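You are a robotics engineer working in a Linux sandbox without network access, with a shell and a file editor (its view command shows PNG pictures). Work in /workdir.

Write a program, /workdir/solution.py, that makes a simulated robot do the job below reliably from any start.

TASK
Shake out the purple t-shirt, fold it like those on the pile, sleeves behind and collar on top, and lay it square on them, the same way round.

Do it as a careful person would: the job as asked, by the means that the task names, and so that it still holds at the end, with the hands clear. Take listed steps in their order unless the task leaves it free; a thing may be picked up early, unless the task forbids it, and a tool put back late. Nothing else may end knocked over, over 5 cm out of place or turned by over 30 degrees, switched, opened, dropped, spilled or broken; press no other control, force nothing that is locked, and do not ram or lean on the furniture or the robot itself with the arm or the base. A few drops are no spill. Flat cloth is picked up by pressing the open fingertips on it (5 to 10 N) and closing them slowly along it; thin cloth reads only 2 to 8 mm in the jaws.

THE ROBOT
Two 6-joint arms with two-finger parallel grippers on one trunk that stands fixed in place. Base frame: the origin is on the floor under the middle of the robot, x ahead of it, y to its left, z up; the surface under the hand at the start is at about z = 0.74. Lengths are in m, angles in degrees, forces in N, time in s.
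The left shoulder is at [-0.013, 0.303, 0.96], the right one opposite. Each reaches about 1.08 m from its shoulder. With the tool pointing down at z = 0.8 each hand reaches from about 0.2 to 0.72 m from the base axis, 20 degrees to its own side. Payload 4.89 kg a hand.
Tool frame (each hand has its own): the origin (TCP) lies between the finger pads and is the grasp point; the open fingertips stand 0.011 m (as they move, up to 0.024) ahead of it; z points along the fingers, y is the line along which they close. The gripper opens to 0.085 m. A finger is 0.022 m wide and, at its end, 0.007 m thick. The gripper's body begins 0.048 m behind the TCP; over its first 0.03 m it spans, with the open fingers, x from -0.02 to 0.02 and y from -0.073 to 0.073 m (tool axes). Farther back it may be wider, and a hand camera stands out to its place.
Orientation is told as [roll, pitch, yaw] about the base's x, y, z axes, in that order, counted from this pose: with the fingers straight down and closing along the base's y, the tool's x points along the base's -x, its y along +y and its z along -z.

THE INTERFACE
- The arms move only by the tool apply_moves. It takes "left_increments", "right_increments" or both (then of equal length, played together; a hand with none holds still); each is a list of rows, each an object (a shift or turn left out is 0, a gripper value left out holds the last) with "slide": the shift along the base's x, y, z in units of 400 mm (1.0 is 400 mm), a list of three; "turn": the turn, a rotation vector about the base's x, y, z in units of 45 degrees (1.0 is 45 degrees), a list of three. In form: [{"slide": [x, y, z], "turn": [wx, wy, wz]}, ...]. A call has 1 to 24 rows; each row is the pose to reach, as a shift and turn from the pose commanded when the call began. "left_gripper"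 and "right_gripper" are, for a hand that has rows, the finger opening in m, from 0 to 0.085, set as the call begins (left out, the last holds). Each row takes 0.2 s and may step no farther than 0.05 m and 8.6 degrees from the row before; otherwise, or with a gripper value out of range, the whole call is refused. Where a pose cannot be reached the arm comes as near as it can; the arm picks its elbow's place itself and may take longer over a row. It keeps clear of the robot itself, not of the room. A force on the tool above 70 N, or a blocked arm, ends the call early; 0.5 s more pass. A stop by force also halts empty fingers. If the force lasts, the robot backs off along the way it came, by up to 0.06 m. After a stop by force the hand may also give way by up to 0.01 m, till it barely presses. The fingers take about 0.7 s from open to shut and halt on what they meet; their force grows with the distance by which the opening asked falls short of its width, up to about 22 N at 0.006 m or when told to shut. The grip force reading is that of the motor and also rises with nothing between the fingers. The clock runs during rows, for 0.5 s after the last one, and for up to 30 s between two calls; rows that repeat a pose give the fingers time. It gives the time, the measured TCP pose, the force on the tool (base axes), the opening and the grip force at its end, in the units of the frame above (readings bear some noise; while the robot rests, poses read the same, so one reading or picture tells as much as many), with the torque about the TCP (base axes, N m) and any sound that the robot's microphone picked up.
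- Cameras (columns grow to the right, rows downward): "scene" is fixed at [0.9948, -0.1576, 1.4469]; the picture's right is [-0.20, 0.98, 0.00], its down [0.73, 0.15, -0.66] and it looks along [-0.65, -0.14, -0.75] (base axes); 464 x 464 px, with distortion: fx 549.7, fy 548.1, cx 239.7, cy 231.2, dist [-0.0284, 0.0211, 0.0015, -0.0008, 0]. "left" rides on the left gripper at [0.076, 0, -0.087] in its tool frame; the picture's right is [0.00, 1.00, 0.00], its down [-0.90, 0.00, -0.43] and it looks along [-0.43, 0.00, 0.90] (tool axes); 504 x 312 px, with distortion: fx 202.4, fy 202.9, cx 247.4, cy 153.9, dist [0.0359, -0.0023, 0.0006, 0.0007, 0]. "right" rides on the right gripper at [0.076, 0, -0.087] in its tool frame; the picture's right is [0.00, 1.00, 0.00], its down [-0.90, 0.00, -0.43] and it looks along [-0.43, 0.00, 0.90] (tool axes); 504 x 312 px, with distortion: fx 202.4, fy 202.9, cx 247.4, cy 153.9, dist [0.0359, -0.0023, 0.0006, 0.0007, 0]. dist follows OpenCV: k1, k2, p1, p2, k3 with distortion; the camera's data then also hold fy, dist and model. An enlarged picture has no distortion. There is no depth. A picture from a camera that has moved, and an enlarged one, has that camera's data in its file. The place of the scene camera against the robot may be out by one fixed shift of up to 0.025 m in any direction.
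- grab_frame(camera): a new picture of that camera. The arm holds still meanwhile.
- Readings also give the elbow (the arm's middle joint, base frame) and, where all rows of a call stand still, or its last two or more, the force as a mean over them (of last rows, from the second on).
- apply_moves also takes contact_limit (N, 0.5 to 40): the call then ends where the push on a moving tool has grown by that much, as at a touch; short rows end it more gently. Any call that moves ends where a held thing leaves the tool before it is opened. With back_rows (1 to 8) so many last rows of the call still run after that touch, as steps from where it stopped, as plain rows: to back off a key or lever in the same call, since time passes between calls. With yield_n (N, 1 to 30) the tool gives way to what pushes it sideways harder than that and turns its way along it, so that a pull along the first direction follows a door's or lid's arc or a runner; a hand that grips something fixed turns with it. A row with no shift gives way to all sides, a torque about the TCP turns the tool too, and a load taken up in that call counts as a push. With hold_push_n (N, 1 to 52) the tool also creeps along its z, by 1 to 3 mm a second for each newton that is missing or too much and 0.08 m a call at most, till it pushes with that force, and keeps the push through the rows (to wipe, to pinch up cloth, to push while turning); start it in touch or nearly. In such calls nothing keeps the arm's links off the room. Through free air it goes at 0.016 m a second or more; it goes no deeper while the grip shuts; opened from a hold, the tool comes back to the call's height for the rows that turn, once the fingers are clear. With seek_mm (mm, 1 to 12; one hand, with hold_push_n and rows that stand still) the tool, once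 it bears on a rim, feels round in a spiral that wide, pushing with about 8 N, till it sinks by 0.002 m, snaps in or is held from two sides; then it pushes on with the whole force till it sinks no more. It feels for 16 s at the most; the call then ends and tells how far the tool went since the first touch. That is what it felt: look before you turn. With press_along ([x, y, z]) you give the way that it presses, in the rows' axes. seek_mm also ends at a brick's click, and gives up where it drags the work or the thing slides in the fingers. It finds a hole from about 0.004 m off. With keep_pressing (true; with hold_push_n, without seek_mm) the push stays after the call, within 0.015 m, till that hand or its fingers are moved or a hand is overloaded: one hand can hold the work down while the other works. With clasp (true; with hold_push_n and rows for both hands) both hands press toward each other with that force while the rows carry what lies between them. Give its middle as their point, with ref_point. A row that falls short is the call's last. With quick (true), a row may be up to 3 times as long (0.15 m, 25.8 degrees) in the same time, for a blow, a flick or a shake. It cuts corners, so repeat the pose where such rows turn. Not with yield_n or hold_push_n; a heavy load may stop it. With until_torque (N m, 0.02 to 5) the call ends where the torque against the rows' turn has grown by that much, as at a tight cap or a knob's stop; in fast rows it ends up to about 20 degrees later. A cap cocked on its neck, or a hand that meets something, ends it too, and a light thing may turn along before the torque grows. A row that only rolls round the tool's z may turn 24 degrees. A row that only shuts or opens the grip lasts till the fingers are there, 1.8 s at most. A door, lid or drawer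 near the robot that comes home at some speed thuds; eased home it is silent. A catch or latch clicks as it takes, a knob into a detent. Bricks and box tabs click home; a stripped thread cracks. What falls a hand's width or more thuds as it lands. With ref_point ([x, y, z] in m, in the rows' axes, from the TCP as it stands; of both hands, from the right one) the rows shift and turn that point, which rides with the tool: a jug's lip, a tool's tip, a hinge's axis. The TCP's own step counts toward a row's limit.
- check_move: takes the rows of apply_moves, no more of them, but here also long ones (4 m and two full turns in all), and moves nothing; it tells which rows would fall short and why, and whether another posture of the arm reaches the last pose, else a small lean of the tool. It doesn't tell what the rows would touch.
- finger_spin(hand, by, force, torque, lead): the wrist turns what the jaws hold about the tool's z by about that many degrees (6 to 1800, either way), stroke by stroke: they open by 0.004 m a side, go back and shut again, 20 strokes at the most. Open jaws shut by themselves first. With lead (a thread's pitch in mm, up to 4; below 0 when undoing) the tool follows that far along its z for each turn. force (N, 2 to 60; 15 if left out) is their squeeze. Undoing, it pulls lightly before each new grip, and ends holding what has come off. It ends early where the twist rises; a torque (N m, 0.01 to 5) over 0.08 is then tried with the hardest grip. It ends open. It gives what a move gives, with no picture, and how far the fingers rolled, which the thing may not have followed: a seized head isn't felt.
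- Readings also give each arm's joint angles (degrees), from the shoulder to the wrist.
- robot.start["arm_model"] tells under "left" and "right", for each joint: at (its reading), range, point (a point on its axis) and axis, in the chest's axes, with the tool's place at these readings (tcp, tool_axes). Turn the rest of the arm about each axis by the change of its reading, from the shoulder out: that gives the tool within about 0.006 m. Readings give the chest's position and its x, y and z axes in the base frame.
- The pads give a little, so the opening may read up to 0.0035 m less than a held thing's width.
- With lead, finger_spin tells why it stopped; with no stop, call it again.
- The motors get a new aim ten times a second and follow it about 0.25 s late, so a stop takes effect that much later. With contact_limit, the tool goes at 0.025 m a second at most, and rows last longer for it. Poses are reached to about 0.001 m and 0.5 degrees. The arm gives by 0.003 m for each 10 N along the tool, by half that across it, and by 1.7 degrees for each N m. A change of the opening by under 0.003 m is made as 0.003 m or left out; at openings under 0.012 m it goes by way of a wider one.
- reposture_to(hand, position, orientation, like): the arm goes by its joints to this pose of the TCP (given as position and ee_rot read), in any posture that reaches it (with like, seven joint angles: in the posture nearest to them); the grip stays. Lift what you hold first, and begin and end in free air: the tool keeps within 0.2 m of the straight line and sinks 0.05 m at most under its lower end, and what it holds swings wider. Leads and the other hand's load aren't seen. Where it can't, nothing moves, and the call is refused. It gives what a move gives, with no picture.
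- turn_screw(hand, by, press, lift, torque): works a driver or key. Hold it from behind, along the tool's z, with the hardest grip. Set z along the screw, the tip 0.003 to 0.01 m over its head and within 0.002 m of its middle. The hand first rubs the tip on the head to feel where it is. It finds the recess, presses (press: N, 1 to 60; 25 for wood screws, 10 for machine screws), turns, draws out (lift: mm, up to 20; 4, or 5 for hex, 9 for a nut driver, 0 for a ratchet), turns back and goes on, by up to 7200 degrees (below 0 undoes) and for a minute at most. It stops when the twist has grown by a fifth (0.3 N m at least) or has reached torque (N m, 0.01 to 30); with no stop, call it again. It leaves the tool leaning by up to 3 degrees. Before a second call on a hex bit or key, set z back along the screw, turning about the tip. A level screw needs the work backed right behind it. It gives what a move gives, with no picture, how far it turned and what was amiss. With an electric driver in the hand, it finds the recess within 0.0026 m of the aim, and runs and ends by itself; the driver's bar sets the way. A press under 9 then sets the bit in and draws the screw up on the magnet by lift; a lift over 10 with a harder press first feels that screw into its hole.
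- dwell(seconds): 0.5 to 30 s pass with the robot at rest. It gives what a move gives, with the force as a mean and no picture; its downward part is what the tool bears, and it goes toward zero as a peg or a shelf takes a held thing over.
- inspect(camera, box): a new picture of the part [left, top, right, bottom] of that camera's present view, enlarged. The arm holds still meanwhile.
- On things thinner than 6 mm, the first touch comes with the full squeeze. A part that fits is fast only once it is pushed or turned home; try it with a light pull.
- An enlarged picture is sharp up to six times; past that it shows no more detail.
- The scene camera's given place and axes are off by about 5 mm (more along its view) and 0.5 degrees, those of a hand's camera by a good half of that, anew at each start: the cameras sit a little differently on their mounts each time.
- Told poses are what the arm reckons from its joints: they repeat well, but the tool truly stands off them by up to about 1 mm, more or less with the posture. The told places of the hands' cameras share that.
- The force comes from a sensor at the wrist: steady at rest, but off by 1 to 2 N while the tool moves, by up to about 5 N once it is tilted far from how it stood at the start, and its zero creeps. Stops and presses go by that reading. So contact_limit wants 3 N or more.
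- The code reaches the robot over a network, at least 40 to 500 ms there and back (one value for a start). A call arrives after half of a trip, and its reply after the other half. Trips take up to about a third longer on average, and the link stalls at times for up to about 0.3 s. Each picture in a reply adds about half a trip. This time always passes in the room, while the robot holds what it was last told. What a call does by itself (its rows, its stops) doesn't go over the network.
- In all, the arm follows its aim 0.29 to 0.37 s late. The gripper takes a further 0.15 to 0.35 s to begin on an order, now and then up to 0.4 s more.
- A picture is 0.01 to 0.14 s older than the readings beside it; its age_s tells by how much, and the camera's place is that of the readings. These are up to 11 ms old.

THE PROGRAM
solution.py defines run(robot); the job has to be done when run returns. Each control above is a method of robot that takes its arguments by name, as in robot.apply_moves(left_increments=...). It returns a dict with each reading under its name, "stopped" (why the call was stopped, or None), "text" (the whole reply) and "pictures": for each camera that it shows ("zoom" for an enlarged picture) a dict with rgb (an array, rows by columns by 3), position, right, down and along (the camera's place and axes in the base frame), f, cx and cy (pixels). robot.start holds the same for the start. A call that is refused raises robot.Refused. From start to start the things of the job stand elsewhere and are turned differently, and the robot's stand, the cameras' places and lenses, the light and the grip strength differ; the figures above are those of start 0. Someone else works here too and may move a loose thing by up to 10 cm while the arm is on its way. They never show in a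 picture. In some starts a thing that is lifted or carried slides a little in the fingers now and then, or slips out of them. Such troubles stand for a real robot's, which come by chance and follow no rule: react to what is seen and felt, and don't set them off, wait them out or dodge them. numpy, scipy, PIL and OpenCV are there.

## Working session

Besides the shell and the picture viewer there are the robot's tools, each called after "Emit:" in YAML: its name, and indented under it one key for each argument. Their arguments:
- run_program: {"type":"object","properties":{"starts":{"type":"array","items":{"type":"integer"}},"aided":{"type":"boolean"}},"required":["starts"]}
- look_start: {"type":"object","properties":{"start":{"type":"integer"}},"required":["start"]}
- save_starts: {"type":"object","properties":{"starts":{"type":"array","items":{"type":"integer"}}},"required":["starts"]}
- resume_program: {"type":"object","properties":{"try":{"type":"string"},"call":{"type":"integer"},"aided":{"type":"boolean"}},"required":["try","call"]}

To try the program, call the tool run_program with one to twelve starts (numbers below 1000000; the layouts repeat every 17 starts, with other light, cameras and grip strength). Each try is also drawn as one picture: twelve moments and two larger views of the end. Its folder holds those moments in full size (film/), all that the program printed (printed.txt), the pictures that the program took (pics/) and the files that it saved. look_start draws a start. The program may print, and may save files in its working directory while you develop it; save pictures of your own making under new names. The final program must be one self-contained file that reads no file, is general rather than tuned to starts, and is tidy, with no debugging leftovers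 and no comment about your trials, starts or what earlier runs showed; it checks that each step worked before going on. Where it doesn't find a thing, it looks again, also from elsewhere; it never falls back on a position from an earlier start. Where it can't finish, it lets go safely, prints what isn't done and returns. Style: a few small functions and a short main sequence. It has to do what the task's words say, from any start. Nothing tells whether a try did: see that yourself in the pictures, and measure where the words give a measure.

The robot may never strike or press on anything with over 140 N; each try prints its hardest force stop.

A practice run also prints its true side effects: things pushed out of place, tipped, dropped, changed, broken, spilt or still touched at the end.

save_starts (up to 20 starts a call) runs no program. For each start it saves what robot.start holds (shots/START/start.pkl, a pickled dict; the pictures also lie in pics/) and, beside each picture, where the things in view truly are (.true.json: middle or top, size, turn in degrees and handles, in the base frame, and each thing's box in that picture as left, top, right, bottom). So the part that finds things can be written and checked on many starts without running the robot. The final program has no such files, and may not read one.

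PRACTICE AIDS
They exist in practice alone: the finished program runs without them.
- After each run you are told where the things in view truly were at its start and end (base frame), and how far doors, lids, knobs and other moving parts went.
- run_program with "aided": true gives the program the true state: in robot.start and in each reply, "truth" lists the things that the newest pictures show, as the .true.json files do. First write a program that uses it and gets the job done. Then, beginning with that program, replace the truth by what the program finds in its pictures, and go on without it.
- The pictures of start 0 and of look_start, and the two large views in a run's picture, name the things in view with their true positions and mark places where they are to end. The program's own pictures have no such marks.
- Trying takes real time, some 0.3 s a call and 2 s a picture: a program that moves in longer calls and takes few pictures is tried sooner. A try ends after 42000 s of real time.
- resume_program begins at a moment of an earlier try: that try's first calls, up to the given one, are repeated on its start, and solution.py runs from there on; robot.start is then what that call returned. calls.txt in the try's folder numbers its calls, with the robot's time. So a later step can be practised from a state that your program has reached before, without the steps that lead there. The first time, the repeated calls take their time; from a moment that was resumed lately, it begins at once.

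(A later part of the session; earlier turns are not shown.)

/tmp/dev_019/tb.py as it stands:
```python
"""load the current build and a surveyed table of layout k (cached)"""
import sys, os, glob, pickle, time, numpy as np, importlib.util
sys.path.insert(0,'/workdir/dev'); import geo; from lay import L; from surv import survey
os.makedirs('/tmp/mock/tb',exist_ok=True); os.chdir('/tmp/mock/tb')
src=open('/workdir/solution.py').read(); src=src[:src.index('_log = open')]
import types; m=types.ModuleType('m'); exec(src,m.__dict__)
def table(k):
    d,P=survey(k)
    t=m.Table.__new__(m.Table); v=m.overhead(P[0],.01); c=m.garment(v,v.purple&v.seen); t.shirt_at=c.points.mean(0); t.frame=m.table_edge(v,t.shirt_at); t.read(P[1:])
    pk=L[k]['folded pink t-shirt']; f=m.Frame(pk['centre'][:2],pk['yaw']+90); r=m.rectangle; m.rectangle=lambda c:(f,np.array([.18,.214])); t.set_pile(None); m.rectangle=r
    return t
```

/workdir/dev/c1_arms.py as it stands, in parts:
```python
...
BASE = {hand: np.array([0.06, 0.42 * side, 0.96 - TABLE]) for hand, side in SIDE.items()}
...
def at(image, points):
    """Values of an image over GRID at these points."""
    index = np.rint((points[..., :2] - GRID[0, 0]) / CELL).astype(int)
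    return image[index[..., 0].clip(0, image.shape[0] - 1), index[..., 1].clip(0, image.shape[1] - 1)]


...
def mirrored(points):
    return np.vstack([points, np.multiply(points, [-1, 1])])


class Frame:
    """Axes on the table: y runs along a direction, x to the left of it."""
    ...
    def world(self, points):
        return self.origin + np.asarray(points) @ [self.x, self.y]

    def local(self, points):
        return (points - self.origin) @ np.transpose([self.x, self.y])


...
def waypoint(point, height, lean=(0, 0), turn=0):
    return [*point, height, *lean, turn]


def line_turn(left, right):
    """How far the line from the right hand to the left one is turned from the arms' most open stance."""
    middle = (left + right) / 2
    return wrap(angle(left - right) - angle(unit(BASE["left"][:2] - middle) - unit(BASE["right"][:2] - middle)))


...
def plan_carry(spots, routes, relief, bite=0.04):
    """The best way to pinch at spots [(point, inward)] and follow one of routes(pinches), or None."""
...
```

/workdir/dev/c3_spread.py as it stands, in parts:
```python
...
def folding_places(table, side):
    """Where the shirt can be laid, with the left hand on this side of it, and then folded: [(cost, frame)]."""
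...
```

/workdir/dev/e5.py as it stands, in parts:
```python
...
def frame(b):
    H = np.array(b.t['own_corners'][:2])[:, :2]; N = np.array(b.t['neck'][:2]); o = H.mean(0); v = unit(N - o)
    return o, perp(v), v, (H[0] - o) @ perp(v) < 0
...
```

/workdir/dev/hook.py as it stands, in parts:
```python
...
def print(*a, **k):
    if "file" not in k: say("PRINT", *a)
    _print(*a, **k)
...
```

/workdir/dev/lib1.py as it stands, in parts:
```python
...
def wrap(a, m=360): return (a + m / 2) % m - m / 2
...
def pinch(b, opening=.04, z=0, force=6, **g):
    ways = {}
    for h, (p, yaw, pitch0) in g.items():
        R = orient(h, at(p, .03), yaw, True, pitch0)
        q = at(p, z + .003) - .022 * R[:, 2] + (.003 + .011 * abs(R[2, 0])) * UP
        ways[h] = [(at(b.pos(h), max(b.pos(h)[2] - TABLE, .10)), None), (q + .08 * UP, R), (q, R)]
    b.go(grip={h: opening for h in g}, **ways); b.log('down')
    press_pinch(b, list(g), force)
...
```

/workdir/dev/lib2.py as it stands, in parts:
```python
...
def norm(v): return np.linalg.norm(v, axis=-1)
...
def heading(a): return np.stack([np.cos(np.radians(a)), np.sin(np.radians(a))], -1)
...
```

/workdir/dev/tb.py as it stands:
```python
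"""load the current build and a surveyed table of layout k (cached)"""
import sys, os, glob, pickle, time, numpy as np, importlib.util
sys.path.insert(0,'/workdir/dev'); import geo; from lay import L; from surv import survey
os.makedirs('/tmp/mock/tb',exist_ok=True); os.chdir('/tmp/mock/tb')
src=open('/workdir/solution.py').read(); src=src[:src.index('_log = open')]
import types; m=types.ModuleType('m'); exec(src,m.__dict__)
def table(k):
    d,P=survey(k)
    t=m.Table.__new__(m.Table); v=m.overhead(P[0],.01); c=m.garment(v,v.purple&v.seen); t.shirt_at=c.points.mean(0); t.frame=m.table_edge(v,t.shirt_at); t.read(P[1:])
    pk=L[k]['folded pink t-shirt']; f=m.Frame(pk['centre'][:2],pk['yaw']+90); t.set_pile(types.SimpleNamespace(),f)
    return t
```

View /workdir/v/a.png

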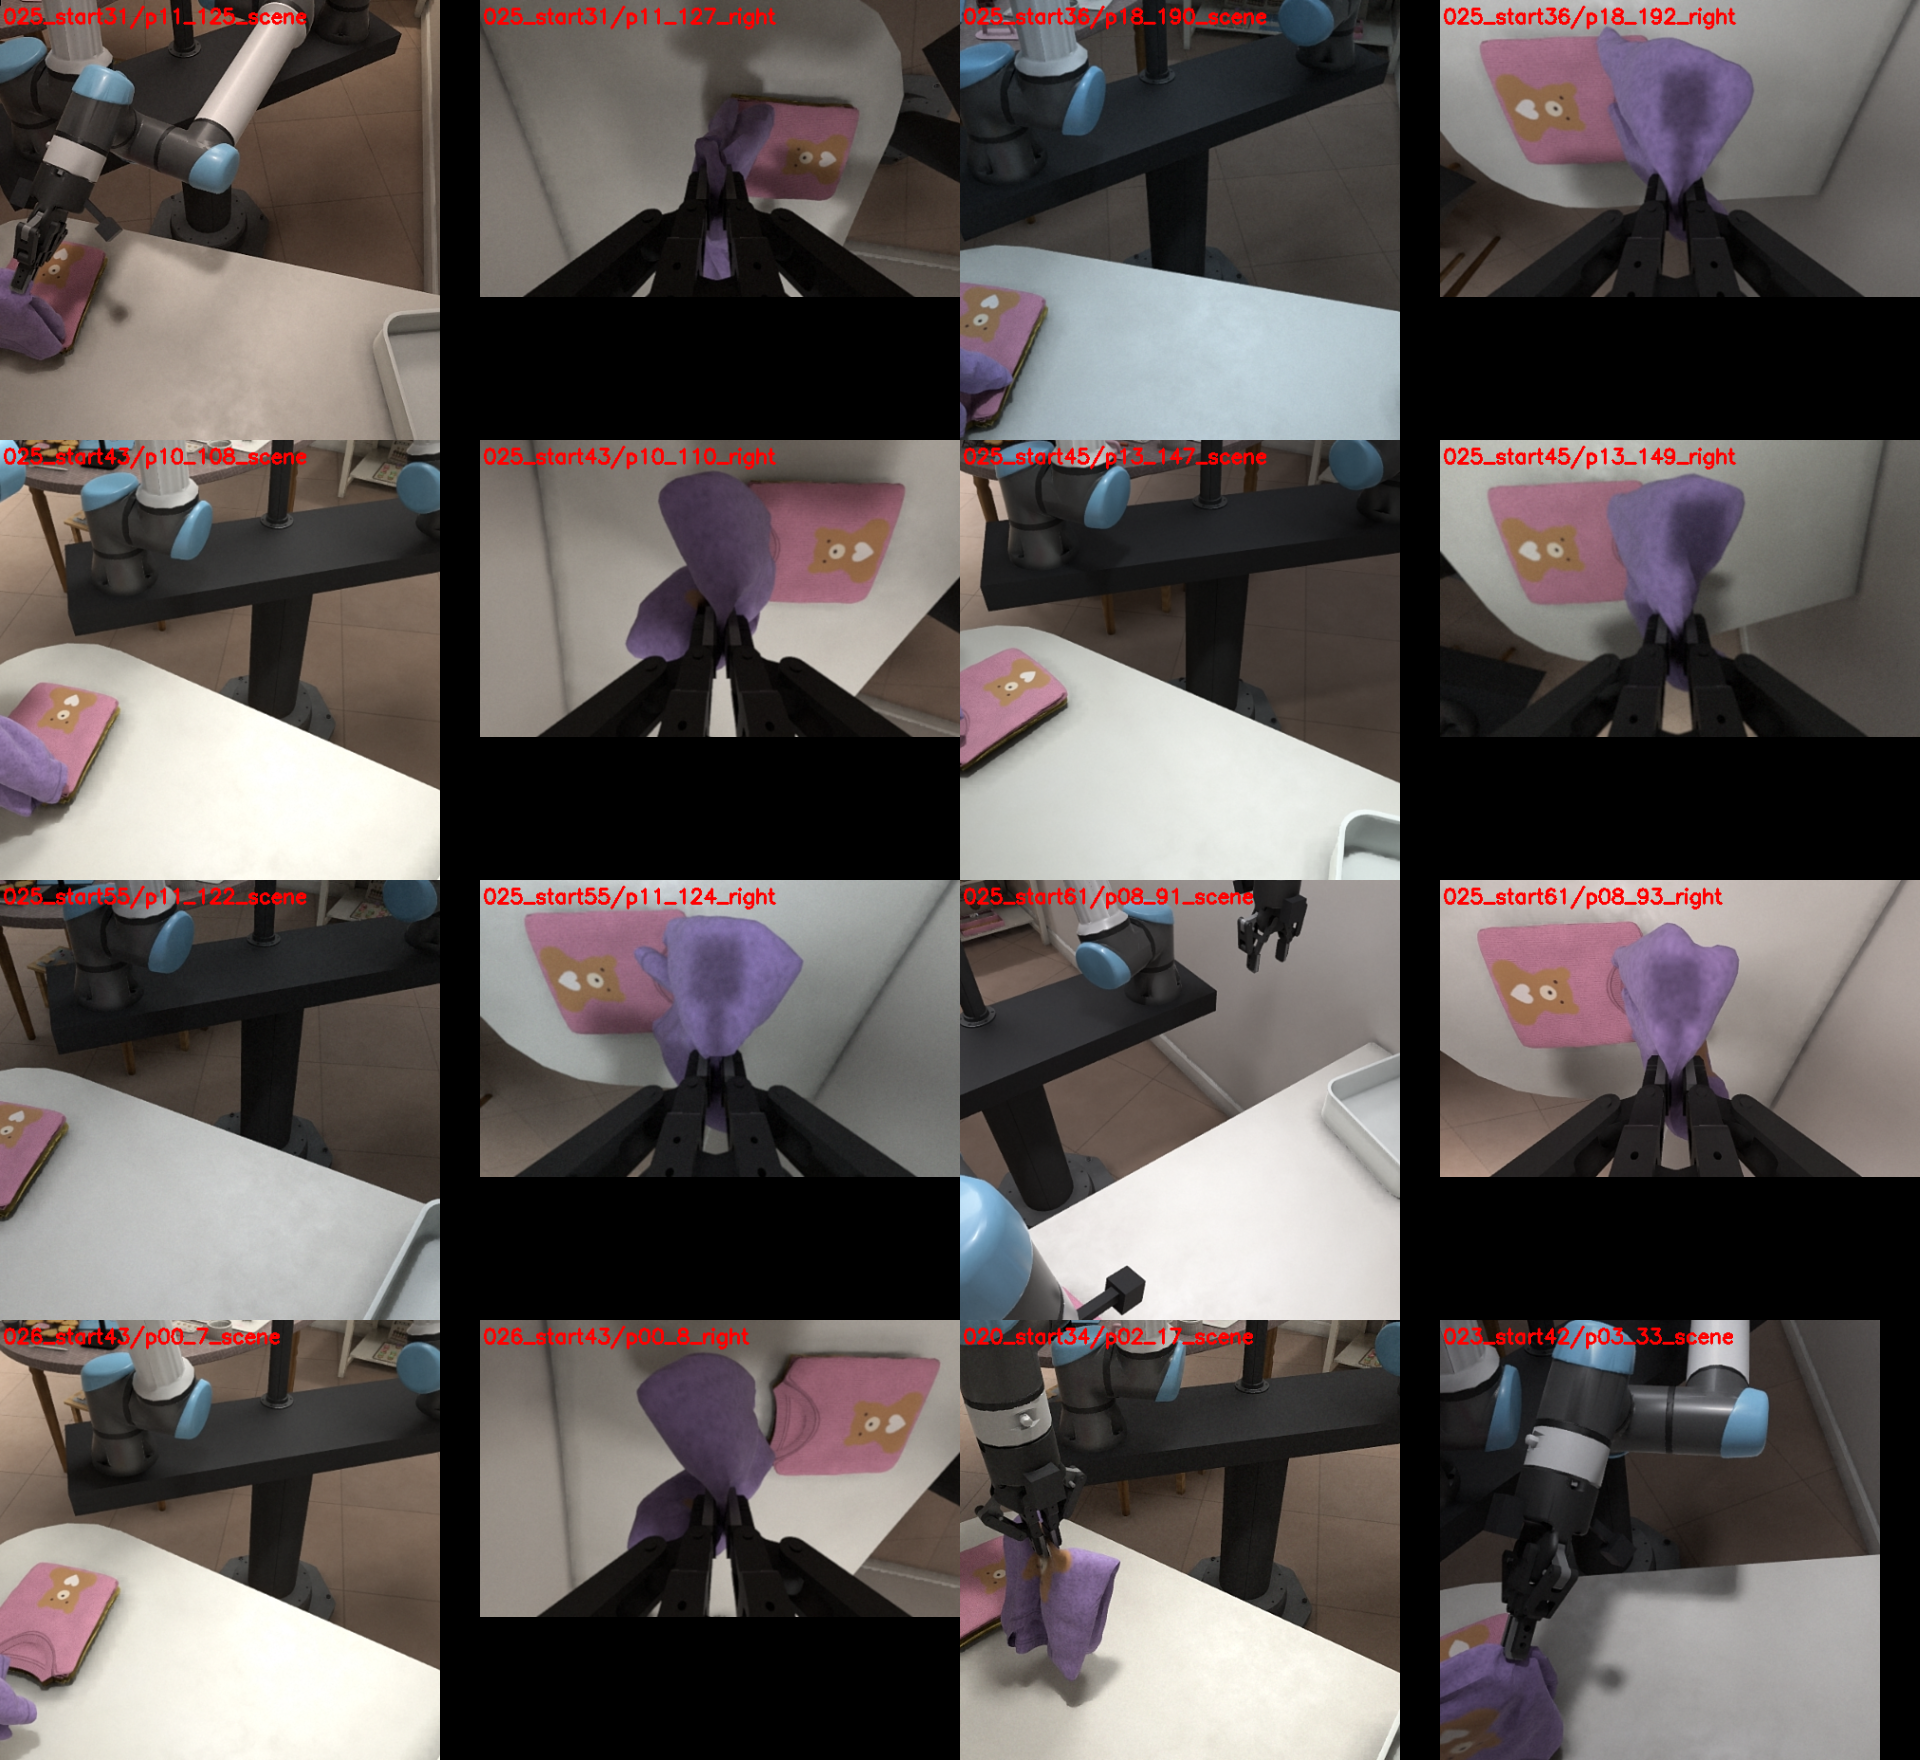

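```bash
cd /workdir; head -1 runs/025_start31/log.txt | cut -c1-1500; for s in 31 49 63 39; do sed "s/{'centre.*//" runs/025_start$s/log.txt | grep -v SHORT | awk '/plan_hang/{f=1} f{print}' | grep -E "release|rect|pile|see" | head -5 | cut -c1-200; grep -o "{'centre[^}]*}" runs/025_start$s/log.txt | tail -2 | cut -c1-200;  done; sed -n '/def track_pile/,/^$/p' keep/dev_025/c2_see.py; cat dev/lay.py; python3 - <<'E'
import sys; sys.path.insert(0,'/workdir/dev')
from tb import *
for k in range(17):
    t=table(k); p=t.pile
    c=p.world(np.array([[.075,-.1],[-.075,-.1],[.075,.1],[-.075,.1]]))
    print(k,'table',t.frame.origin.round(2),round(t.frame.angle),'pile',p.origin.round(3),round(m.wrap(p.angle)),'local',t.frame.local(p.origin).round(2),'left dist nl nr fl fr',m.norm(c-m.BASE['left'][:2]).round(2),'right nr',m.norm(c[1]-m.BASE['right'][:2]).round(2))
E
```

```text
 {'package': 0.228, 'half_top': 0.135, 'half_z': 0.03, 'half_bite': 0.036, 'half_lean': 30, 'half_depth': 0.012, 'half_stroke': 0.025, 'hang': [(0.95, 0.86), (0.62, 0.7), (0.31, 0.42), (0.125, 0.19), (0, 0)], 'stack_lean': 40, 'stack_stroke': 0.02, 'edge': 0.016, 'two': True, 'two_bite': 0.05, 'two_beyond': -0.012, 'one_bite': 0.06, 'one_beyond': 0.01, 'tidy': 1.3, 'last_start': 0, 'cap': 520, 'start': 31}
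 343.4   release ('right', 0.007, [-0.0, 0.0, 0.001]) ('left', 0.0063, [0.0, -0.0, -0.0])
 350.8   see purple 12 call 133 [0.387, -0.553] area 0.0444 emblem 38 whole True 
 350.8   pile [0.398, -0.553] -42.0
 350.8   rect [0.386, -0.552] -44.0 [0.203, 0.224] extent [[-0.107, -0.116], [0.108, 0.121]]
 350.8   rect [0.386, -0.552] -44.0 [0.203, 0.224] extent [[-0.107, -0.116], [0.108, 0.121]]
{'centre': [0.38, -0.546, 0.793], 'corners': [[0.53, -0.557, 0.798], [0.383, -0.42, 0.807], [0.24, -0.541, 0.79], [0.384, -0.69, 0.778]], 'top_z': 0.814, 'own_corners': [[0.501, -0.552, 0.789], [0.377
{'centre': [0.405, -0.557, 0.771], 'size': [0.189, 0.229, 0.021], 'yaw': -134.0, 'tilt': 0, 'foot_top_z': [0.761, 0.782]}
 318.6   release ('right', 0.0064, [-0.0, -0.0, -0.0]) ('left', 0.0028, [0.0, -0.0, 0.0])
 327.3   see purple 13 call 141 [0.62, -0.227] area 0.0439 emblem 39 whole True 
 327.3   pile [0.626, -0.233] -24.4
 327.3   rect [0.62, -0.225] -26.0 [0.213, 0.213] extent [[-0.109, -0.111], [0.113, 0.114]]
 327.3   rect [0.62, -0.225] -26.0 [0.213, 0.213] extent [[-0.109, -0.111], [0.113, 0.114]]
{'centre': [0.658, -0.245, 0.785], 'corners': [[0.8, -0.187, 0.752], [0.624, -0.118, 0.774], [0.537, -0.302, 0.749], [0.694, -0.396, 0.78]], 'top_z': 0.813, 'own_corners': [[0.794, -0.195, 0.751], [0.
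{'centre': [0.703, -0.258, 0.771], 'size': [0.189, 0.229, 0.021], 'yaw': -112.0, 'tilt': 0, 'foot_top_z': [0.761, 0.782]}
 290.3   release ('right', 0.0077, [0.0, 0.0, 0.001]) ('left', 0.0048, [0.0, -0.0, 0.0])
 297.6   see purple 15 call 128 [0.471, -0.579] area 0.0409 emblem 36 whole True 
 297.6   pile [0.478, -0.582] -22.6
 297.6   rect [0.471, -0.578] -26.0 [0.203, 0.209] extent [[-0.107, -0.107], [0.107, 0.114]]
 297.6   rect [0.471, -0.578] -26.0 [0.203, 0.209] extent [[-0.107, -0.107], [0.107, 0.114]]
{'centre': [0.465, -0.579, 0.801], 'corners': [[0.503, -0.697, 0.799], [0.599, -0.542, 0.797], [0.427, -0.465, 0.804], [0.333, -0.629, 0.793]], 'top_z': 0.828, 'own_corners': [[0.544, -0.552, 0.783], 
{'centre': [0.477, -0.58, 0.771], 'size': [0.189, 0.229, 0.021], 'yaw': -113.0, 'tilt': 0, 'foot_top_z': [0.761, 0.782]}
 277.4   release ('left', 0.0067, [-0.0, -0.0, -0.0]) ('right', 0.0072, [0.0, -0.0, 0.001])
 297.6   see purple 10 call 114 [0.573, -0.228] area 0.0451 emblem 31 whole True 
 297.6   rect [0.57, -0.226] 30.0 [0.203, 0.239] extent [[-0.105, -0.125], [0.111, 0.128]]
 297.6   rect [0.57, -0.226] 30.0 [0.203, 0.239] extent [[-0.105, -0.125], [0.111, 0.128]]
 318.4   release ('left', 0.0, [-0.004, -0.003, -0.059]) ('right', 0.0043, [0.018, 0.02, -0.017])
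{'centre': [0.563, -0.218, 0.789], 'corners': [[0.708, -0.24, 0.789], [0.594, -0.083, 0.749], [0.464, -0.192, 0.764], [0.524, -0.348, 0.788]], 'top_z': 0.82, 'own_corners': [[0.569, -0.1, 0.75], [0.64
{'centre': [0.616, -0.243, 0.771], 'size': [0.189, 0.229, 0.021], 'yaw': -81.0, 'tilt': 0, 'foot_top_z': [0.761, 0.782]}
    def track_pile(self, arms, cloth):
        """Follows the pile by what shows of it beside the purple shirt."""
        view = overhead(cloth.view.picture, PILE_HEIGHT - 0.012)
        purple = garment(view, view.purple & view.seen).mask
        pink = grown(~grown(~view.pink, 0.003), 0.003) & (norm(GRID - self.pile_at) < 0.26)
        cover = ndimage.binary_fill_holes(grown(purple, 0.004) | pink | view.orange & grown(pink, 0.03) | ~view.seen)
        hints = SimpleNamespace(gap=np.where(grown(purple, 0.004) | ~view.seen, 0, signed_gap(cover)))
        self.set_pile(arms, fit(hints, self.pile, PILE_RIM))

import json,glob,numpy as np
L={}
for k in range(17):
    T={}
    for f in glob.glob(f'/workdir/shots/{k}/pics/*.true.json'):
        for t in json.load(open(f))['things']: T[t['name']]=t
    L[k]=T
if __name__=='__main__':
  for k,T in L.items():
    p=T.get('folded pink t-shirt'); h=T.get('purple t-shirt'); tub=[v for n,v in T.items() if 'tub' in n]
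    if not p: print(k,'no pile',list(T)); continue
    c=np.array(p['centre'][:2]); a=np.radians(p['yaw']+90); v=np.array([np.cos(a),np.sin(a)]); e=np.array([-v[1],v[0]])
    out=[]
    for B in (np.array([.06,.42]),np.array([.06,-.42])):
        out.append([round(float(np.linalg.norm(c+x*.085*e+y*.10*v-B)),2) for x,y in ((1,-1),(1,0),(1,1),(-1,-1),(-1,1))])
    print(k,c,round(np.degrees(a)),'L NL,ML,FL,NR,FR',out[0],'R',out[1],'heap',h and h['centre'][:2],'tub',tub and tub[0]['centre'][:2])
0 table [ 0.58 -0.19] -46 pile [ 0.453 -0.656] -63 local [-0.41  0.25] left dist nl nr fl fr [1.04 1.06 1.24 1.26] right nr 0.33
1 table [0.45 0.17] -1 pile [ 0.685 -0.235] -31 local [-0.4   0.25] left dist nl nr fl fr [0.79 0.83 0.99 1.02] right nr 0.53
2 table [ 0.53 -0.18] -46 pile [ 0.417 -0.608] -44 local [-0.39  0.23] left dist nl nr fl fr [0.97 1.04 1.15 1.21] right nr 0.29
3 table [0.5  0.21] -1 pile [ 0.706 -0.168] -30 local [-0.38  0.21] left dist nl nr fl fr [0.76 0.8  0.96 0.99] right nr 0.57
4 table [ 0.54 -0.24] -45 pile [ 0.442 -0.67 ] -33 local [-0.37  0.23] left dist nl nr fl fr [1.03 1.13 1.19 1.28] right nr 0.36
5 table [0.4  0.16] 0 pile [ 0.585 -0.243] 19 local [-0.4   0.19] left dist nl nr fl fr [0.75 0.89 0.82 0.95] right nr 0.46
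6 table [ 0.54 -0.1 ] -45 pile [ 0.38  -0.522] -31 local [-0.41  0.19] left dist nl nr fl fr [0.87 0.97 1.03 1.12] right nr 0.23
7 table [0.44 0.25] -1 pile [ 0.668 -0.132] 15 local [-0.38  0.23] left dist nl nr fl fr [0.71 0.84 0.82 0.94] right nr 0.56
8 table [ 0.53 -0.17] -46 pile [ 0.412 -0.58 ] -23 local [-0.37  0.21] left dist nl nr fl fr [0.94 1.06 1.08 1.18] right nr 0.3
9 table [ 0.52 -0.18] -45 pile [ 0.452 -0.6  ] -31 local [-0.35  0.25] left dist nl nr fl fr [0.97 1.07 1.13 1.22] right nr 0.33
10 table [0.49 0.22] -1 pile [ 0.748 -0.168] 15 local [-0.38  0.26] left dist nl nr fl fr [0.79 0.92 0.91 1.02] right nr 0.63
11 table [ 0.57 -0.13] -45 pile [ 0.447 -0.571] -57 local [-0.4   0.23] left dist nl nr fl fr [0.95 0.99 1.15 1.18] right nr 0.29
12 table [ 0.58 -0.13] -45 pile [ 0.477 -0.58 ] -23 local [-0.39  0.25] left dist nl nr fl fr [0.96 1.07 1.11 1.21] right nr 0.35
13 table [ 0.54 -0.17] -46 pile [ 0.454 -0.589] -25 local [-0.35  0.25] left dist nl nr fl fr [0.96 1.07 1.11 1.21] right nr 0.33
14 table [ 0.54 -0.17] -45 pile [ 0.405 -0.557] -44 local [-0.37  0.19] left dist nl nr fl fr [0.91 0.99 1.1  1.16] right nr 0.25
15 table [0.4  0.15] 0 pile [ 0.621 -0.225] -25 local [-0.37  0.22] left dist nl nr fl fr [0.73 0.8  0.92 0.98] right nr 0.47
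16 table [ 0.57 -0.06] -46 pile [ 0.463 -0.52 ] -15 local [-0.39  0.25] left dist nl nr fl fr [0.9  1.03 1.03 1.14] right nr 0.32
```

```bash
cd /workdir; mkdir -p keep/dev_029; cp dev/c*.py dev/hook.py keep/dev_029/; cat > dev/t_hang.py <<'E'
from tb import *
src='''
LAY_ON = (0.98, 0.9), (0.65, 0.7), (0.33, 0.42), (0.13, 0.19), (0, 0)
STACK_BITE = 0.05
def plan_hang(table, package, size, goal, floor, flip):
    def way(pinch, turn):
        x, y = package.local(pinch.held)
        hang, low, twist = size[1] / 2 - y - 0.01, floor + 0.025, turn - 2 * flip * pinch.askew
        top = low + hang + 0.015
        lifted, over = package.world([0, y + 0.08]), goal.world([0, y + 0.9 * hang])
        points = [waypoint(package.world([x, y + ahead]), height) for ahead, height in ((0.03, 0.07), (0.06, 0.16), (0.08, top))]
        points += [waypoint(lifted + k * (over - lifted) + x * heading(package.angle + 90 + k * turn), top, turn=k * twist) for k in (1 / 3, 2 / 3, 1)]
        return points + [waypoint(goal.world([-x if flip else x, y + short * hang]), low + high * hang,
                                  -30 * (1 - 0.7 * short) * goal.y, twist) for short, high in LAY_ON]

    def routes(pinches):
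        least = wrap(goal.angle - package.angle + 180 * flip)
        stance = line_turn(pinches["left"].held, pinches["right"].held)
        turn = wrap(stance + least) - stance
        if abs(stance + turn) < 125:
            yield abs(turn) / 4, [way(pinch, turn) for pinch in pinches.values()]

    spots = [(package.world([side * (size[0] / 2 - 0.022), STACK_BITE / 2 - 0.006 - size[1] / 2]), package.y) for side in (1, -1)]
    return plan_carry(spots, routes, table.relief, STACK_BITE)
'''
exec(src,m.__dict__)
S=np.array([.188,.215])
def show(p): return p and (round(p.cost),[(h[0],int(p.pinches[h].askew),int(m.norm(q[0,3:5])),int(m.norm(q[:,3:5]).max()),int(m.norm(q[-1,3:5]))) for h,q in p.paths.items()])
if __name__=='__main__':
  for k in map(int,sys.argv[1:]):
    t=table(k)
    for side in (1,-1):
        f=min(m.folding_places(t,side),key=lambda o:o[0])[1]; pk=m.Frame(f.world([0,.32]),f.angle)
        print(k,side,'package',t.frame.local(pk.origin).round(2),round(m.wrap(pk.angle)))
        for d in (0,.03,.06,.09,.12,.15):
            t0=time.time(); p=m.plan_hang(t,pk,S,m.Frame(t.pile.world([0,-d]),t.pile.angle),m.PILE_HEIGHT,True)
            if p: print('    d',d,show(p),round(time.time()-t0,1))
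            if p and t.frame.angle>-20: break
E
cd dev; export OMP_NUM_THREADS=1; (python3 t_hang.py 0 2 4 6 8 9 1 3 5 > /tmp/a.txt 2>&1 &  python3 t_hang.py 11 12 13 14 16 7 10 15 > /tmp/b.txt 2>&1; wait); cat /tmp/a.txt /tmp/b.txt
```

```text
0 1 package [0.06 0.27] 34
0 -1 package [-0.18  0.24] -146
    d 0.15 (251, [('r', 0, 0, 21, 16), ('l', 0, 22, 54, 33)]) 0.2
2 1 package [0.09 0.32] 34
2 -1 package [-0.13  0.27] -126
    d 0.06 (390, [('r', 0, 0, 15, 0), ('l', 0, 37, 60, 48)]) 0.2
    d 0.09 (360, [('r', 0, 0, 10, 7), ('l', 0, 37, 53, 33)]) 0.2
    d 0.12 (393, [('r', 0, 0, 7, 7), ('l', 0, 37, 43, 40)]) 0.3
    d 0.15 (390, [('r', 0, 0, 16, 16), ('l', 0, 30, 50, 22)]) 0.2
4 1 package [0.13 0.18] 55
4 -1 package [-0.12  0.24] -135
    d 0.12 (432, [('r', 0, 0, 16, 10), ('l', 0, 37, 60, 30)]) 0.2
    d 0.15 (427, [('r', 0, 0, 14, 0), ('l', 0, 37, 53, 37)]) 0.2
6 1 package [0.08 0.3 ] 45
6 -1 package [-0.17  0.33] -145
    d 0 (320, [('r', 0, 0, 16, 7), ('l', 0, 37, 43, 37)]) 0.3
    d 0.03 (325, [('r', 0, 0, 10, 10), ('l', 0, 37, 38, 27)]) 0.3
    d 0.06 (244, [('r', 0, 0, 10, 10), ('l', 0, 22, 30, 23)]) 0.3
    d 0.09 (313, [('r', 0, 0, 16, 16), ('l', 0, 22, 38, 37)]) 0.3
    d 0.12 (392, [('r', 0, 0, 30, 30), ('l', 0, 22, 45, 40)]) 0.3
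    d 0.15 (468, [('r', 0, 0, 45, 45), ('l', 0, 22, 64, 53)]) 0.3
8 1 package [0.07 0.28] 34
8 -1 package [-0.13  0.22] -136
    d 0 (347, [('r', 0, 0, 27, 27), ('l', 0, 37, 54, 21)]) 0.3
    d 0.03 (331, [('r', 0, 0, 21, 16), ('l', 0, 37, 48, 27)]) 0.3
    d 0.06 (237, [('r', 0, 0, 27, 23), ('l', 0, 22, 37, 30)]) 0.3
    d 0.09 (285, [('r', 0, 0, 16, 7), ('l', 0, 22, 38, 38)]) 0.3
    d 0.12 (404, [('r', 0, 0, 10, 10), ('l', 0, 22, 54, 50)]) 0.5
    d 0.15 (522, [('r', 0, 0, 15, 15), ('l', 0, 22, 69, 69)]) 0.3
9 1 package [0.1  0.27] 45
9 -1 package [-0.11  0.3 ] -135
    d 0.03 (507, [('r', 0, 0, 15, 15), ('l', 0, 37, 64, 54)]) 0.4
    d 0.06 (340, [('r', 0, 0, 16, 10), ('l', 0, 37, 54, 37)]) 0.3
    d 0.09 (335, [('r', 0, 0, 16, 7), ('l', 0, 37, 48, 27)]) 0.3
    d 0.12 (352, [('r', 0, 0, 16, 7), ('l', 0, 37, 42, 30)]) 0.3
    d 0.15 (521, [('r', 0, 0, 15, 7), ('l', 0, 37, 61, 37)]) 0.3
1 1 package [-0.07  0.37] -1
1 -1 package [-0.04  0.15] 179
    d 0 (51, [('r', 0, 0, 27, 27), ('l', 0, 7, 27, 21)]) 0.3
3 1 package [-0.09  0.36] -11
3 -1 package [-0.05  0.15] 169
    d 0 (34, [('r', 0, 0, 23, 23), ('l', 0, 7, 27, 27)]) 0.3
5 1 package [-0.08  0.37] 0
5 -1 package [-0.04  0.14] 180
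    d 0 (30, [('r', 0, 0, 23, 23), ('l', 0, 7, 22, 22)]) 0.3
11 1 package [0.06 0.29] 35
11 -1 package [-0.15  0.28] -125
    d 0.06 (257, [('r', 0, 0, 21, 16), ('l', 0, 30, 58, 31)]) 0.2
    d 0.09 (220, [('r', 0, 0, 33, 33), ('l', 0, 30, 43, 43)]) 0.2
    d 0.12 (179, [('r', 0, 0, 23, 23), ('l', 0, 30, 37, 37)]) 0.2
    d 0.15 (156, [('r', 0, 0, 21, 15), ('l', 0, 30, 31, 31)]) 0.2
12 1 package [0.08 0.25] 55
12 -1 package [-0.16  0.2 ] -155
    d 0.03 (355, [('r', 0, 0, 21, 16), ('l', 0, 37, 60, 38)]) 0.2
    d 0.06 (316, [('r', 0, 0, 21, 16), ('l', 0, 37, 45, 38)]) 0.2
    d 0.09 (313, [('r', 0, 0, 16, 15), ('l', 0, 37, 40, 27)]) 0.2
    d 0.12 (336, [('r', 0, 0, 10, 7), ('l', 0, 37, 40, 31)]) 0.2
    d 0.15 (212, [('r', 0, 0, 10, 10), ('l', 0, 15, 30, 30)]) 0.2
13 1 package [0.07 0.27] 34
13 -1 package [-0.13  0.27] -136
    d 0.03 (265, [('r', 0, 0, 16, 16), ('l', 0, 22, 57, 21)]) 0.2
    d 0.06 (238, [('r', 0, 0, 16, 10), ('l', 0, 22, 47, 16)]) 0.2
    d 0.09 (223, [('r', 0, 0, 27, 23), ('l', 0, 22, 38, 23)]) 0.2
    d 0.12 (367, [('r', 0, 0, 16, 7), ('l', 0, 37, 42, 30)]) 0.2
    d 0.15 (298, [('r', 0, 0, 10, 10), ('l', 0, 22, 40, 40)]) 0.2
14 1 package [0.1  0.33] 35
14 -1 package [-0.14  0.28] -145
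    d 0 (432, [('r', 0, 0, 15, 7), ('l', 0, 37, 61, 50)]) 0.2
    d 0.03 (337, [('r', 0, 0, 16, 7), ('l', 0, 37, 54, 33)]) 0.2
    d 0.06 (196, [('r', 0, 0, 15, 7), ('l', 0, 22, 38, 27)]) 0.2
    d 0.09 (198, [('r', 0, 0, 22, 22), ('l', 0, 22, 33, 33)]) 0.2
    d 0.12 (193, [('r', 0, 0, 16, 16), ('l', 0, 22, 30, 21)]) 0.2
    d 0.15 (219, [('r', 0, 0, 30, 30), ('l', 0, 22, 37, 37)]) 0.2
16 1 package [0.11 0.26] 44
16 -1 package [-0.12  0.28] -146
    d 0 (300, [('r', 0, 0, 21, 16), ('l', 0, 37, 45, 38)]) 0.3
    d 0.03 (118, [('r', 0, 0, 21, 16), ('l', 0, 15, 30, 23)]) 0.4
    d 0.06 (304, [('r', 0, 0, 16, 15), ('l', 0, 37, 38, 27)]) 0.3
    d 0.09 (135, [('r', 0, 0, 16, 15), ('l', 0, 15, 22, 15)]) 0.3
    d 0.12 (229, [('r', 0, 0, 16, 16), ('l', 0, 15, 31, 30)]) 0.3
    d 0.15 (413, [('r', 0, 0, 10, 7), ('l', 0, 15, 60, 45)]) 0.3
7 1 package [-0.07  0.36] -1
7 -1 package [-0.04  0.15] 169
    d 0 (31, [('r', 0, 0, 23, 23), ('l', 0, 7, 30, 30)]) 0.3
10 1 package [-0.05  0.35] -11
10 -1 package [0.   0.17] 159
    d 0 (36, [('r', 0, 0, 27, 27), ('l', 0, 7, 33, 33)]) 0.3
15 1 package [-0.05  0.37] 0
15 -1 package [-0.03  0.16] 160
    d 0 (22, [('r', 0, 0, 29, 29), ('l', 0, 7, 30, 30)]) 0.3
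```

```bash
cd /workdir; cat > dev/t_stage.py <<'E'
from t_hang import *
D={0:.15,2:.07,4:.13,9:.06,11:.08,12:.05,13:.05,14:.04}
for k in map(int,sys.argv[1:]):
    t=table(k); f=min(m.folding_places(t,1),key=lambda o:o[0])[1]; pk=m.Frame(f.world([0,.32]),f.angle); goal=m.Frame(t.pile.world([0,-D.get(k,0)]),t.pile.angle)
    print(k,'package',t.frame.local(pk.origin).round(2),round(m.wrap(pk.angle)))
    R=[]
    for flip in (True,False):
      base=(-110 if flip else 70) if t.frame.angle<-20 else (70 if flip else -110)
      for a in base+np.arange(-30,31,15):
        for depth in (.11,.15,.2):
          for x in (-.15,-.05,.05):
            st=m.Frame(t.frame.world([x,depth]),a)
            crowd=m.at(t.crowding,st.world(m.mirrored([[.09,.11],[.09,-.11]]))).max()
            if crowd>.045: continue
            p=m.plan_hang(t,pk,S,st,0,flip)
            q=p and m.plan_hang(t,st,S,goal,m.PILE_HEIGHT,not flip)
            if q: R.append((p.cost+q.cost,flip,a,depth,x,round(crowd,3),show(p),show(q)))
    print(len(R))
    for r in sorted(R,key=lambda r:r[0])[:12]: print('  ',round(r[0]),*r[1:])
E
cd dev; export OMP_NUM_THREADS=1; time (python3 t_stage.py 9 5 > /tmp/a.txt 2>&1 &  python3 t_stage.py 0 3 > /tmp/b.txt 2>&1; wait); cat /tmp/a.txt /tmp/b.txt | tr -d "'"
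```

```text
9 package [0.1  0.27] 45
22
   401 True -95 0.15 -0.05 0.016 (140, [(l, 0, 15, 22, 21), (r, 0, 15, 30, 30)]) (261, [(l, 0, 0, 54, 30), (r, 0, 22, 27, 27)])
   410 True -80 0.15 0.05 0.017 (158, [(l, 0, 15, 27, 27), (r, 0, 15, 30, 30)]) (252, [(l, 0, 0, 53, 22), (r, 0, 22, 30, 30)])
   419 True -95 0.15 -0.15 0.041 (149, [(l, 0, 15, 22, 21), (r, 0, 15, 30, 30)]) (270, [(l, 0, 0, 54, 30), (r, 0, 22, 27, 27)])
   427 True -110 0.11 -0.05 0.044 (130, [(l, 0, 15, 23, 23), (r, 0, 7, 27, 27)]) (298, [(l, 0, 0, 53, 16), (r, 0, 29, 37, 37)])
   442 True -95 0.15 0.05 0.016 (161, [(l, 0, 15, 27, 27), (r, 0, 15, 33, 27)]) (281, [(l, 0, 7, 54, 30), (r, 0, 37, 37, 27)])
   442 True -80 0.2 0.05 0.0 (165, [(l, 0, 15, 27, 27), (r, 0, 15, 30, 30)]) (277, [(l, 0, 7, 53, 22), (r, 0, 22, 30, 30)])
   449 True -80 0.2 -0.05 0.0 (165, [(l, 0, 15, 30, 27), (r, 0, 15, 30, 30)]) (285, [(l, 0, 7, 53, 22), (r, 0, 22, 30, 30)])
   453 True -80 0.15 -0.05 0.017 (170, [(l, 0, 15, 27, 27), (r, 0, 15, 30, 30)]) (283, [(l, 0, 0, 53, 53), (r, 0, 15, 38, 38)])
   474 True -110 0.11 -0.15 0.044 (164, [(l, 0, 15, 23, 23), (r, 0, 15, 31, 31)]) (310, [(l, 0, 0, 53, 16), (r, 0, 30, 37, 37)])
   482 True -110 0.15 -0.05 0.003 (147, [(l, 0, 15, 23, 23), (r, 0, 7, 33, 27)]) (334, [(l, 0, 7, 53, 16), (r, 0, 37, 37, 37)])
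   503 True -95 0.2 -0.05 0.0 (148, [(l, 0, 15, 23, 21), (r, 0, 15, 30, 30)]) (355, [(l, 0, 15, 54, 30), (r, 0, 37, 37, 27)])
   504 True -95 0.2 0.05 0.0 (161, [(l, 0, 15, 27, 27), (r, 0, 15, 30, 27)]) (343, [(l, 0, 15, 54, 30), (r, 0, 45, 45, 27)])
5 package [-0.08  0.37] 0
51
   184 True 100 0.11 -0.05 0.024 (86, [(l, 0, 0, 30, 30), (r, 0, 7, 45, 45)]) (98, [(l, 0, 0, 30, 30), (r, 0, 30, 38, 38)])
   185 True 85 0.2 -0.15 0.004 (98, [(l, 0, 0, 30, 30), (r, 0, 7, 40, 40)]) (87, [(l, 0, 0, 23, 23), (r, 0, 30, 30, 27)])
   193 True 85 0.11 -0.15 0.014 (86, [(l, 0, 0, 30, 30), (r, 0, 7, 40, 40)]) (107, [(l, 0, 0, 23, 23), (r, 0, 30, 30, 27)])
   202 True 100 0.15 -0.05 0.0 (86, [(l, 0, 0, 30, 30), (r, 0, 7, 45, 45)]) (115, [(l, 0, 0, 30, 30), (r, 0, 30, 38, 38)])
   205 True 100 0.2 0.05 0.0 (121, [(l, 0, 0, 30, 30), (r, 0, 7, 45, 45)]) (84, [(l, 0, 15, 30, 30), (r, 0, 15, 38, 38)])
   206 True 85 0.15 -0.15 0.004 (98, [(l, 0, 0, 30, 30), (r, 0, 7, 40, 40)]) (108, [(l, 0, 0, 23, 23), (r, 0, 30, 30, 27)])
   217 True 100 0.15 0.05 0.0 (131, [(l, 0, 0, 22, 22), (r, 0, 7, 45, 45)]) (86, [(l, 0, 7, 30, 30), (r, 0, 22, 38, 38)])
   225 True 100 0.2 -0.05 0.0 (90, [(l, 0, 0, 30, 30), (r, 0, 7, 45, 45)]) (135, [(l, 0, 7, 30, 30), (r, 0, 22, 38, 38)])
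   225 True 100 0.11 0.05 0.024 (136, [(l, 0, 0, 30, 30), (r, 0, 7, 45, 45)]) (89, [(l, 0, 0, 30, 30), (r, 0, 30, 38, 38)])
   281 True 100 0.2 -0.15 0.0 (85, [(l, 0, 0, 30, 30), (r, 0, 7, 40, 33)]) (197, [(l, 0, 0, 30, 30), (r, 0, 30, 31, 27)])
   358 True 70 0.2 0.05 0.0 (313, [(l, 0, 15, 30, 30), (r, 0, 15, 50, 50)]) (44, [(l, 0, 0, 27, 27), (r, 0, 15, 31, 31)])
   358 True 70 0.15 0.05 0.0 (313, [(l, 0, 15, 30, 30), (r, 0, 15, 50, 50)]) (44, [(l, 0, 0, 27, 27), (r, 0, 14, 31, 31)])
0 package [0.06 0.27] 34
16
   456 True -80 0.15 -0.05 0.017 (201, [(l, 0, 22, 30, 23), (r, 0, 15, 30, 30)]) (255, [(l, 0, 7, 54, 30), (r, 0, 22, 22, 7)])
   458 True -80 0.15 0.05 0.017 (195, [(l, 0, 22, 30, 30), (r, 0, 15, 30, 22)]) (263, [(l, 0, 7, 54, 30), (r, 0, 30, 30, 7)])
   485 True -95 0.15 -0.05 0.014 (168, [(l, 0, 22, 30, 27), (r, 0, 15, 30, 30)]) (317, [(l, 0, 15, 57, 33), (r, 0, 45, 45, 10)])
   491 True -95 0.15 -0.15 0.016 (177, [(l, 0, 22, 30, 27), (r, 0, 15, 30, 30)]) (314, [(l, 0, 15, 57, 33), (r, 0, 37, 37, 10)])
   492 True -110 0.11 -0.05 0.045 (176, [(l, 0, 22, 30, 27), (r, 0, 15, 38, 38)]) (315, [(l, 0, 7, 58, 31), (r, 0, 37, 37, 7)])
   497 True -80 0.15 -0.15 0.018 (226, [(l, 0, 22, 38, 23), (r, 0, 15, 40, 40)]) (271, [(l, 0, 7, 54, 30), (r, 0, 22, 22, 7)])
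   518 True -110 0.11 -0.15 0.044 (169, [(l, 0, 22, 30, 27), (r, 0, 15, 38, 38)]) (349, [(l, 0, 15, 58, 31), (r, 0, 45, 45, 7)])
   532 True -95 0.15 0.05 0.014 (186, [(l, 0, 22, 30, 27), (r, 0, 15, 23, 21)]) (346, [(l, 0, 15, 57, 33), (r, 0, 45, 45, 10)])
   545 True -110 0.11 0.05 0.044 (145, [(l, 0, 22, 30, 27), (r, 0, 0, 27, 7)]) (399, [(l, 0, 15, 58, 31), (r, 0, 52, 52, 7)])
   613 True -80 0.2 -0.15 0.0 (269, [(l, 0, 22, 54, 30), (r, 0, 15, 30, 30)]) (344, [(l, -20, 22, 57, 33), (r, 0, 30, 30, 10)])
   635 True -110 0.15 -0.15 0.004 (176, [(l, 0, 22, 30, 27), (r, 0, 15, 38, 38)]) (459, [(l, 0, 22, 58, 31), (r, 0, 60, 60, 7)])
   636 True -110 0.15 -0.05 0.006 (170, [(l, 0, 22, 30, 27), (r, 0, 0, 30, 23)]) (466, [(l, 0, 15, 58, 31), (r, 0, 52, 52, 7)])
3 package [-0.09  0.36] -11
45
   230 True 100 0.15 -0.05 0.0 (98, [(l, 0, 0, 23, 23), (r, 0, 7, 38, 37)]) (131, [(l, 0, 15, 27, 27), (r, 0, 15, 33, 33)])
   237 True 100 0.11 -0.05 0.026 (105, [(l, 0, 0, 23, 23), (r, 0, 7, 38, 37)]) (132, [(l, 0, 7, 27, 27), (r, 0, 22, 33, 33)])
   294 True 100 0.11 -0.15 0.024 (74, [(l, 0, 0, 23, 23), (r, 0, 7, 38, 38)]) (220, [(l, 0, 0, 21, 21), (r, 0, 30, 31, 30)])
   302 True 100 0.2 -0.05 0.0 (114, [(l, 0, 0, 23, 23), (r, 0, 7, 38, 37)]) (188, [(l, 0, 22, 27, 27), (r, 0, 7, 33, 33)])
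   356 True 70 0.11 -0.05 0.038 (294, [(l, 0, 15, 30, 30), (r, 0, 15, 48, 48)]) (62, [(l, 0, 0, 30, 30), (r, 0, 15, 30, 30)])
   360 True 70 0.11 0.05 0.036 (294, [(l, 0, 15, 30, 30), (r, 0, 15, 48, 48)]) (66, [(l, 0, 0, 30, 30), (r, 0, 14, 29, 29)])
   362 True 70 0.15 -0.05 0.0 (294, [(l, 0, 15, 30, 30), (r, 0, 15, 48, 48)]) (68, [(l, 0, 0, 30, 30), (r, 0, 14, 29, 29)])
   365 True 70 0.2 -0.05 0.0 (294, [(l, 0, 15, 30, 30), (r, 0, 15, 48, 48)]) (72, [(l, 0, 0, 30, 30), (r, 0, 14, 29, 29)])
   372 False -95 0.11 -0.05 0.012 (291, [(l, 0, 15, 30, 30), (r, 0, 15, 38, 30)]) (81, [(r, 0, 7, 23, 23), (l, 0, 22, 27, 27)])
   373 True 70 0.15 0.05 0.0 (297, [(l, 0, 15, 30, 30), (r, 0, 15, 48, 48)]) (76, [(l, 0, 0, 30, 30), (r, 0, 15, 30, 30)])
   400 False -110 0.15 -0.05 0.0 (314, [(l, 0, 15, 30, 30), (r, 0, 15, 40, 37)]) (86, [(r, 0, 15, 30, 30), (l, 0, 30, 30, 30)])
   401 True 85 0.11 -0.05 0.012 (315, [(l, 0, 15, 22, 22), (r, 0, 15, 48, 48)]) (86, [(l, 0, 0, 23, 23), (r, 0, 22, 30, 30)])
real	1m37.985s
user	2m55.130s
sys	0m10.890s
```

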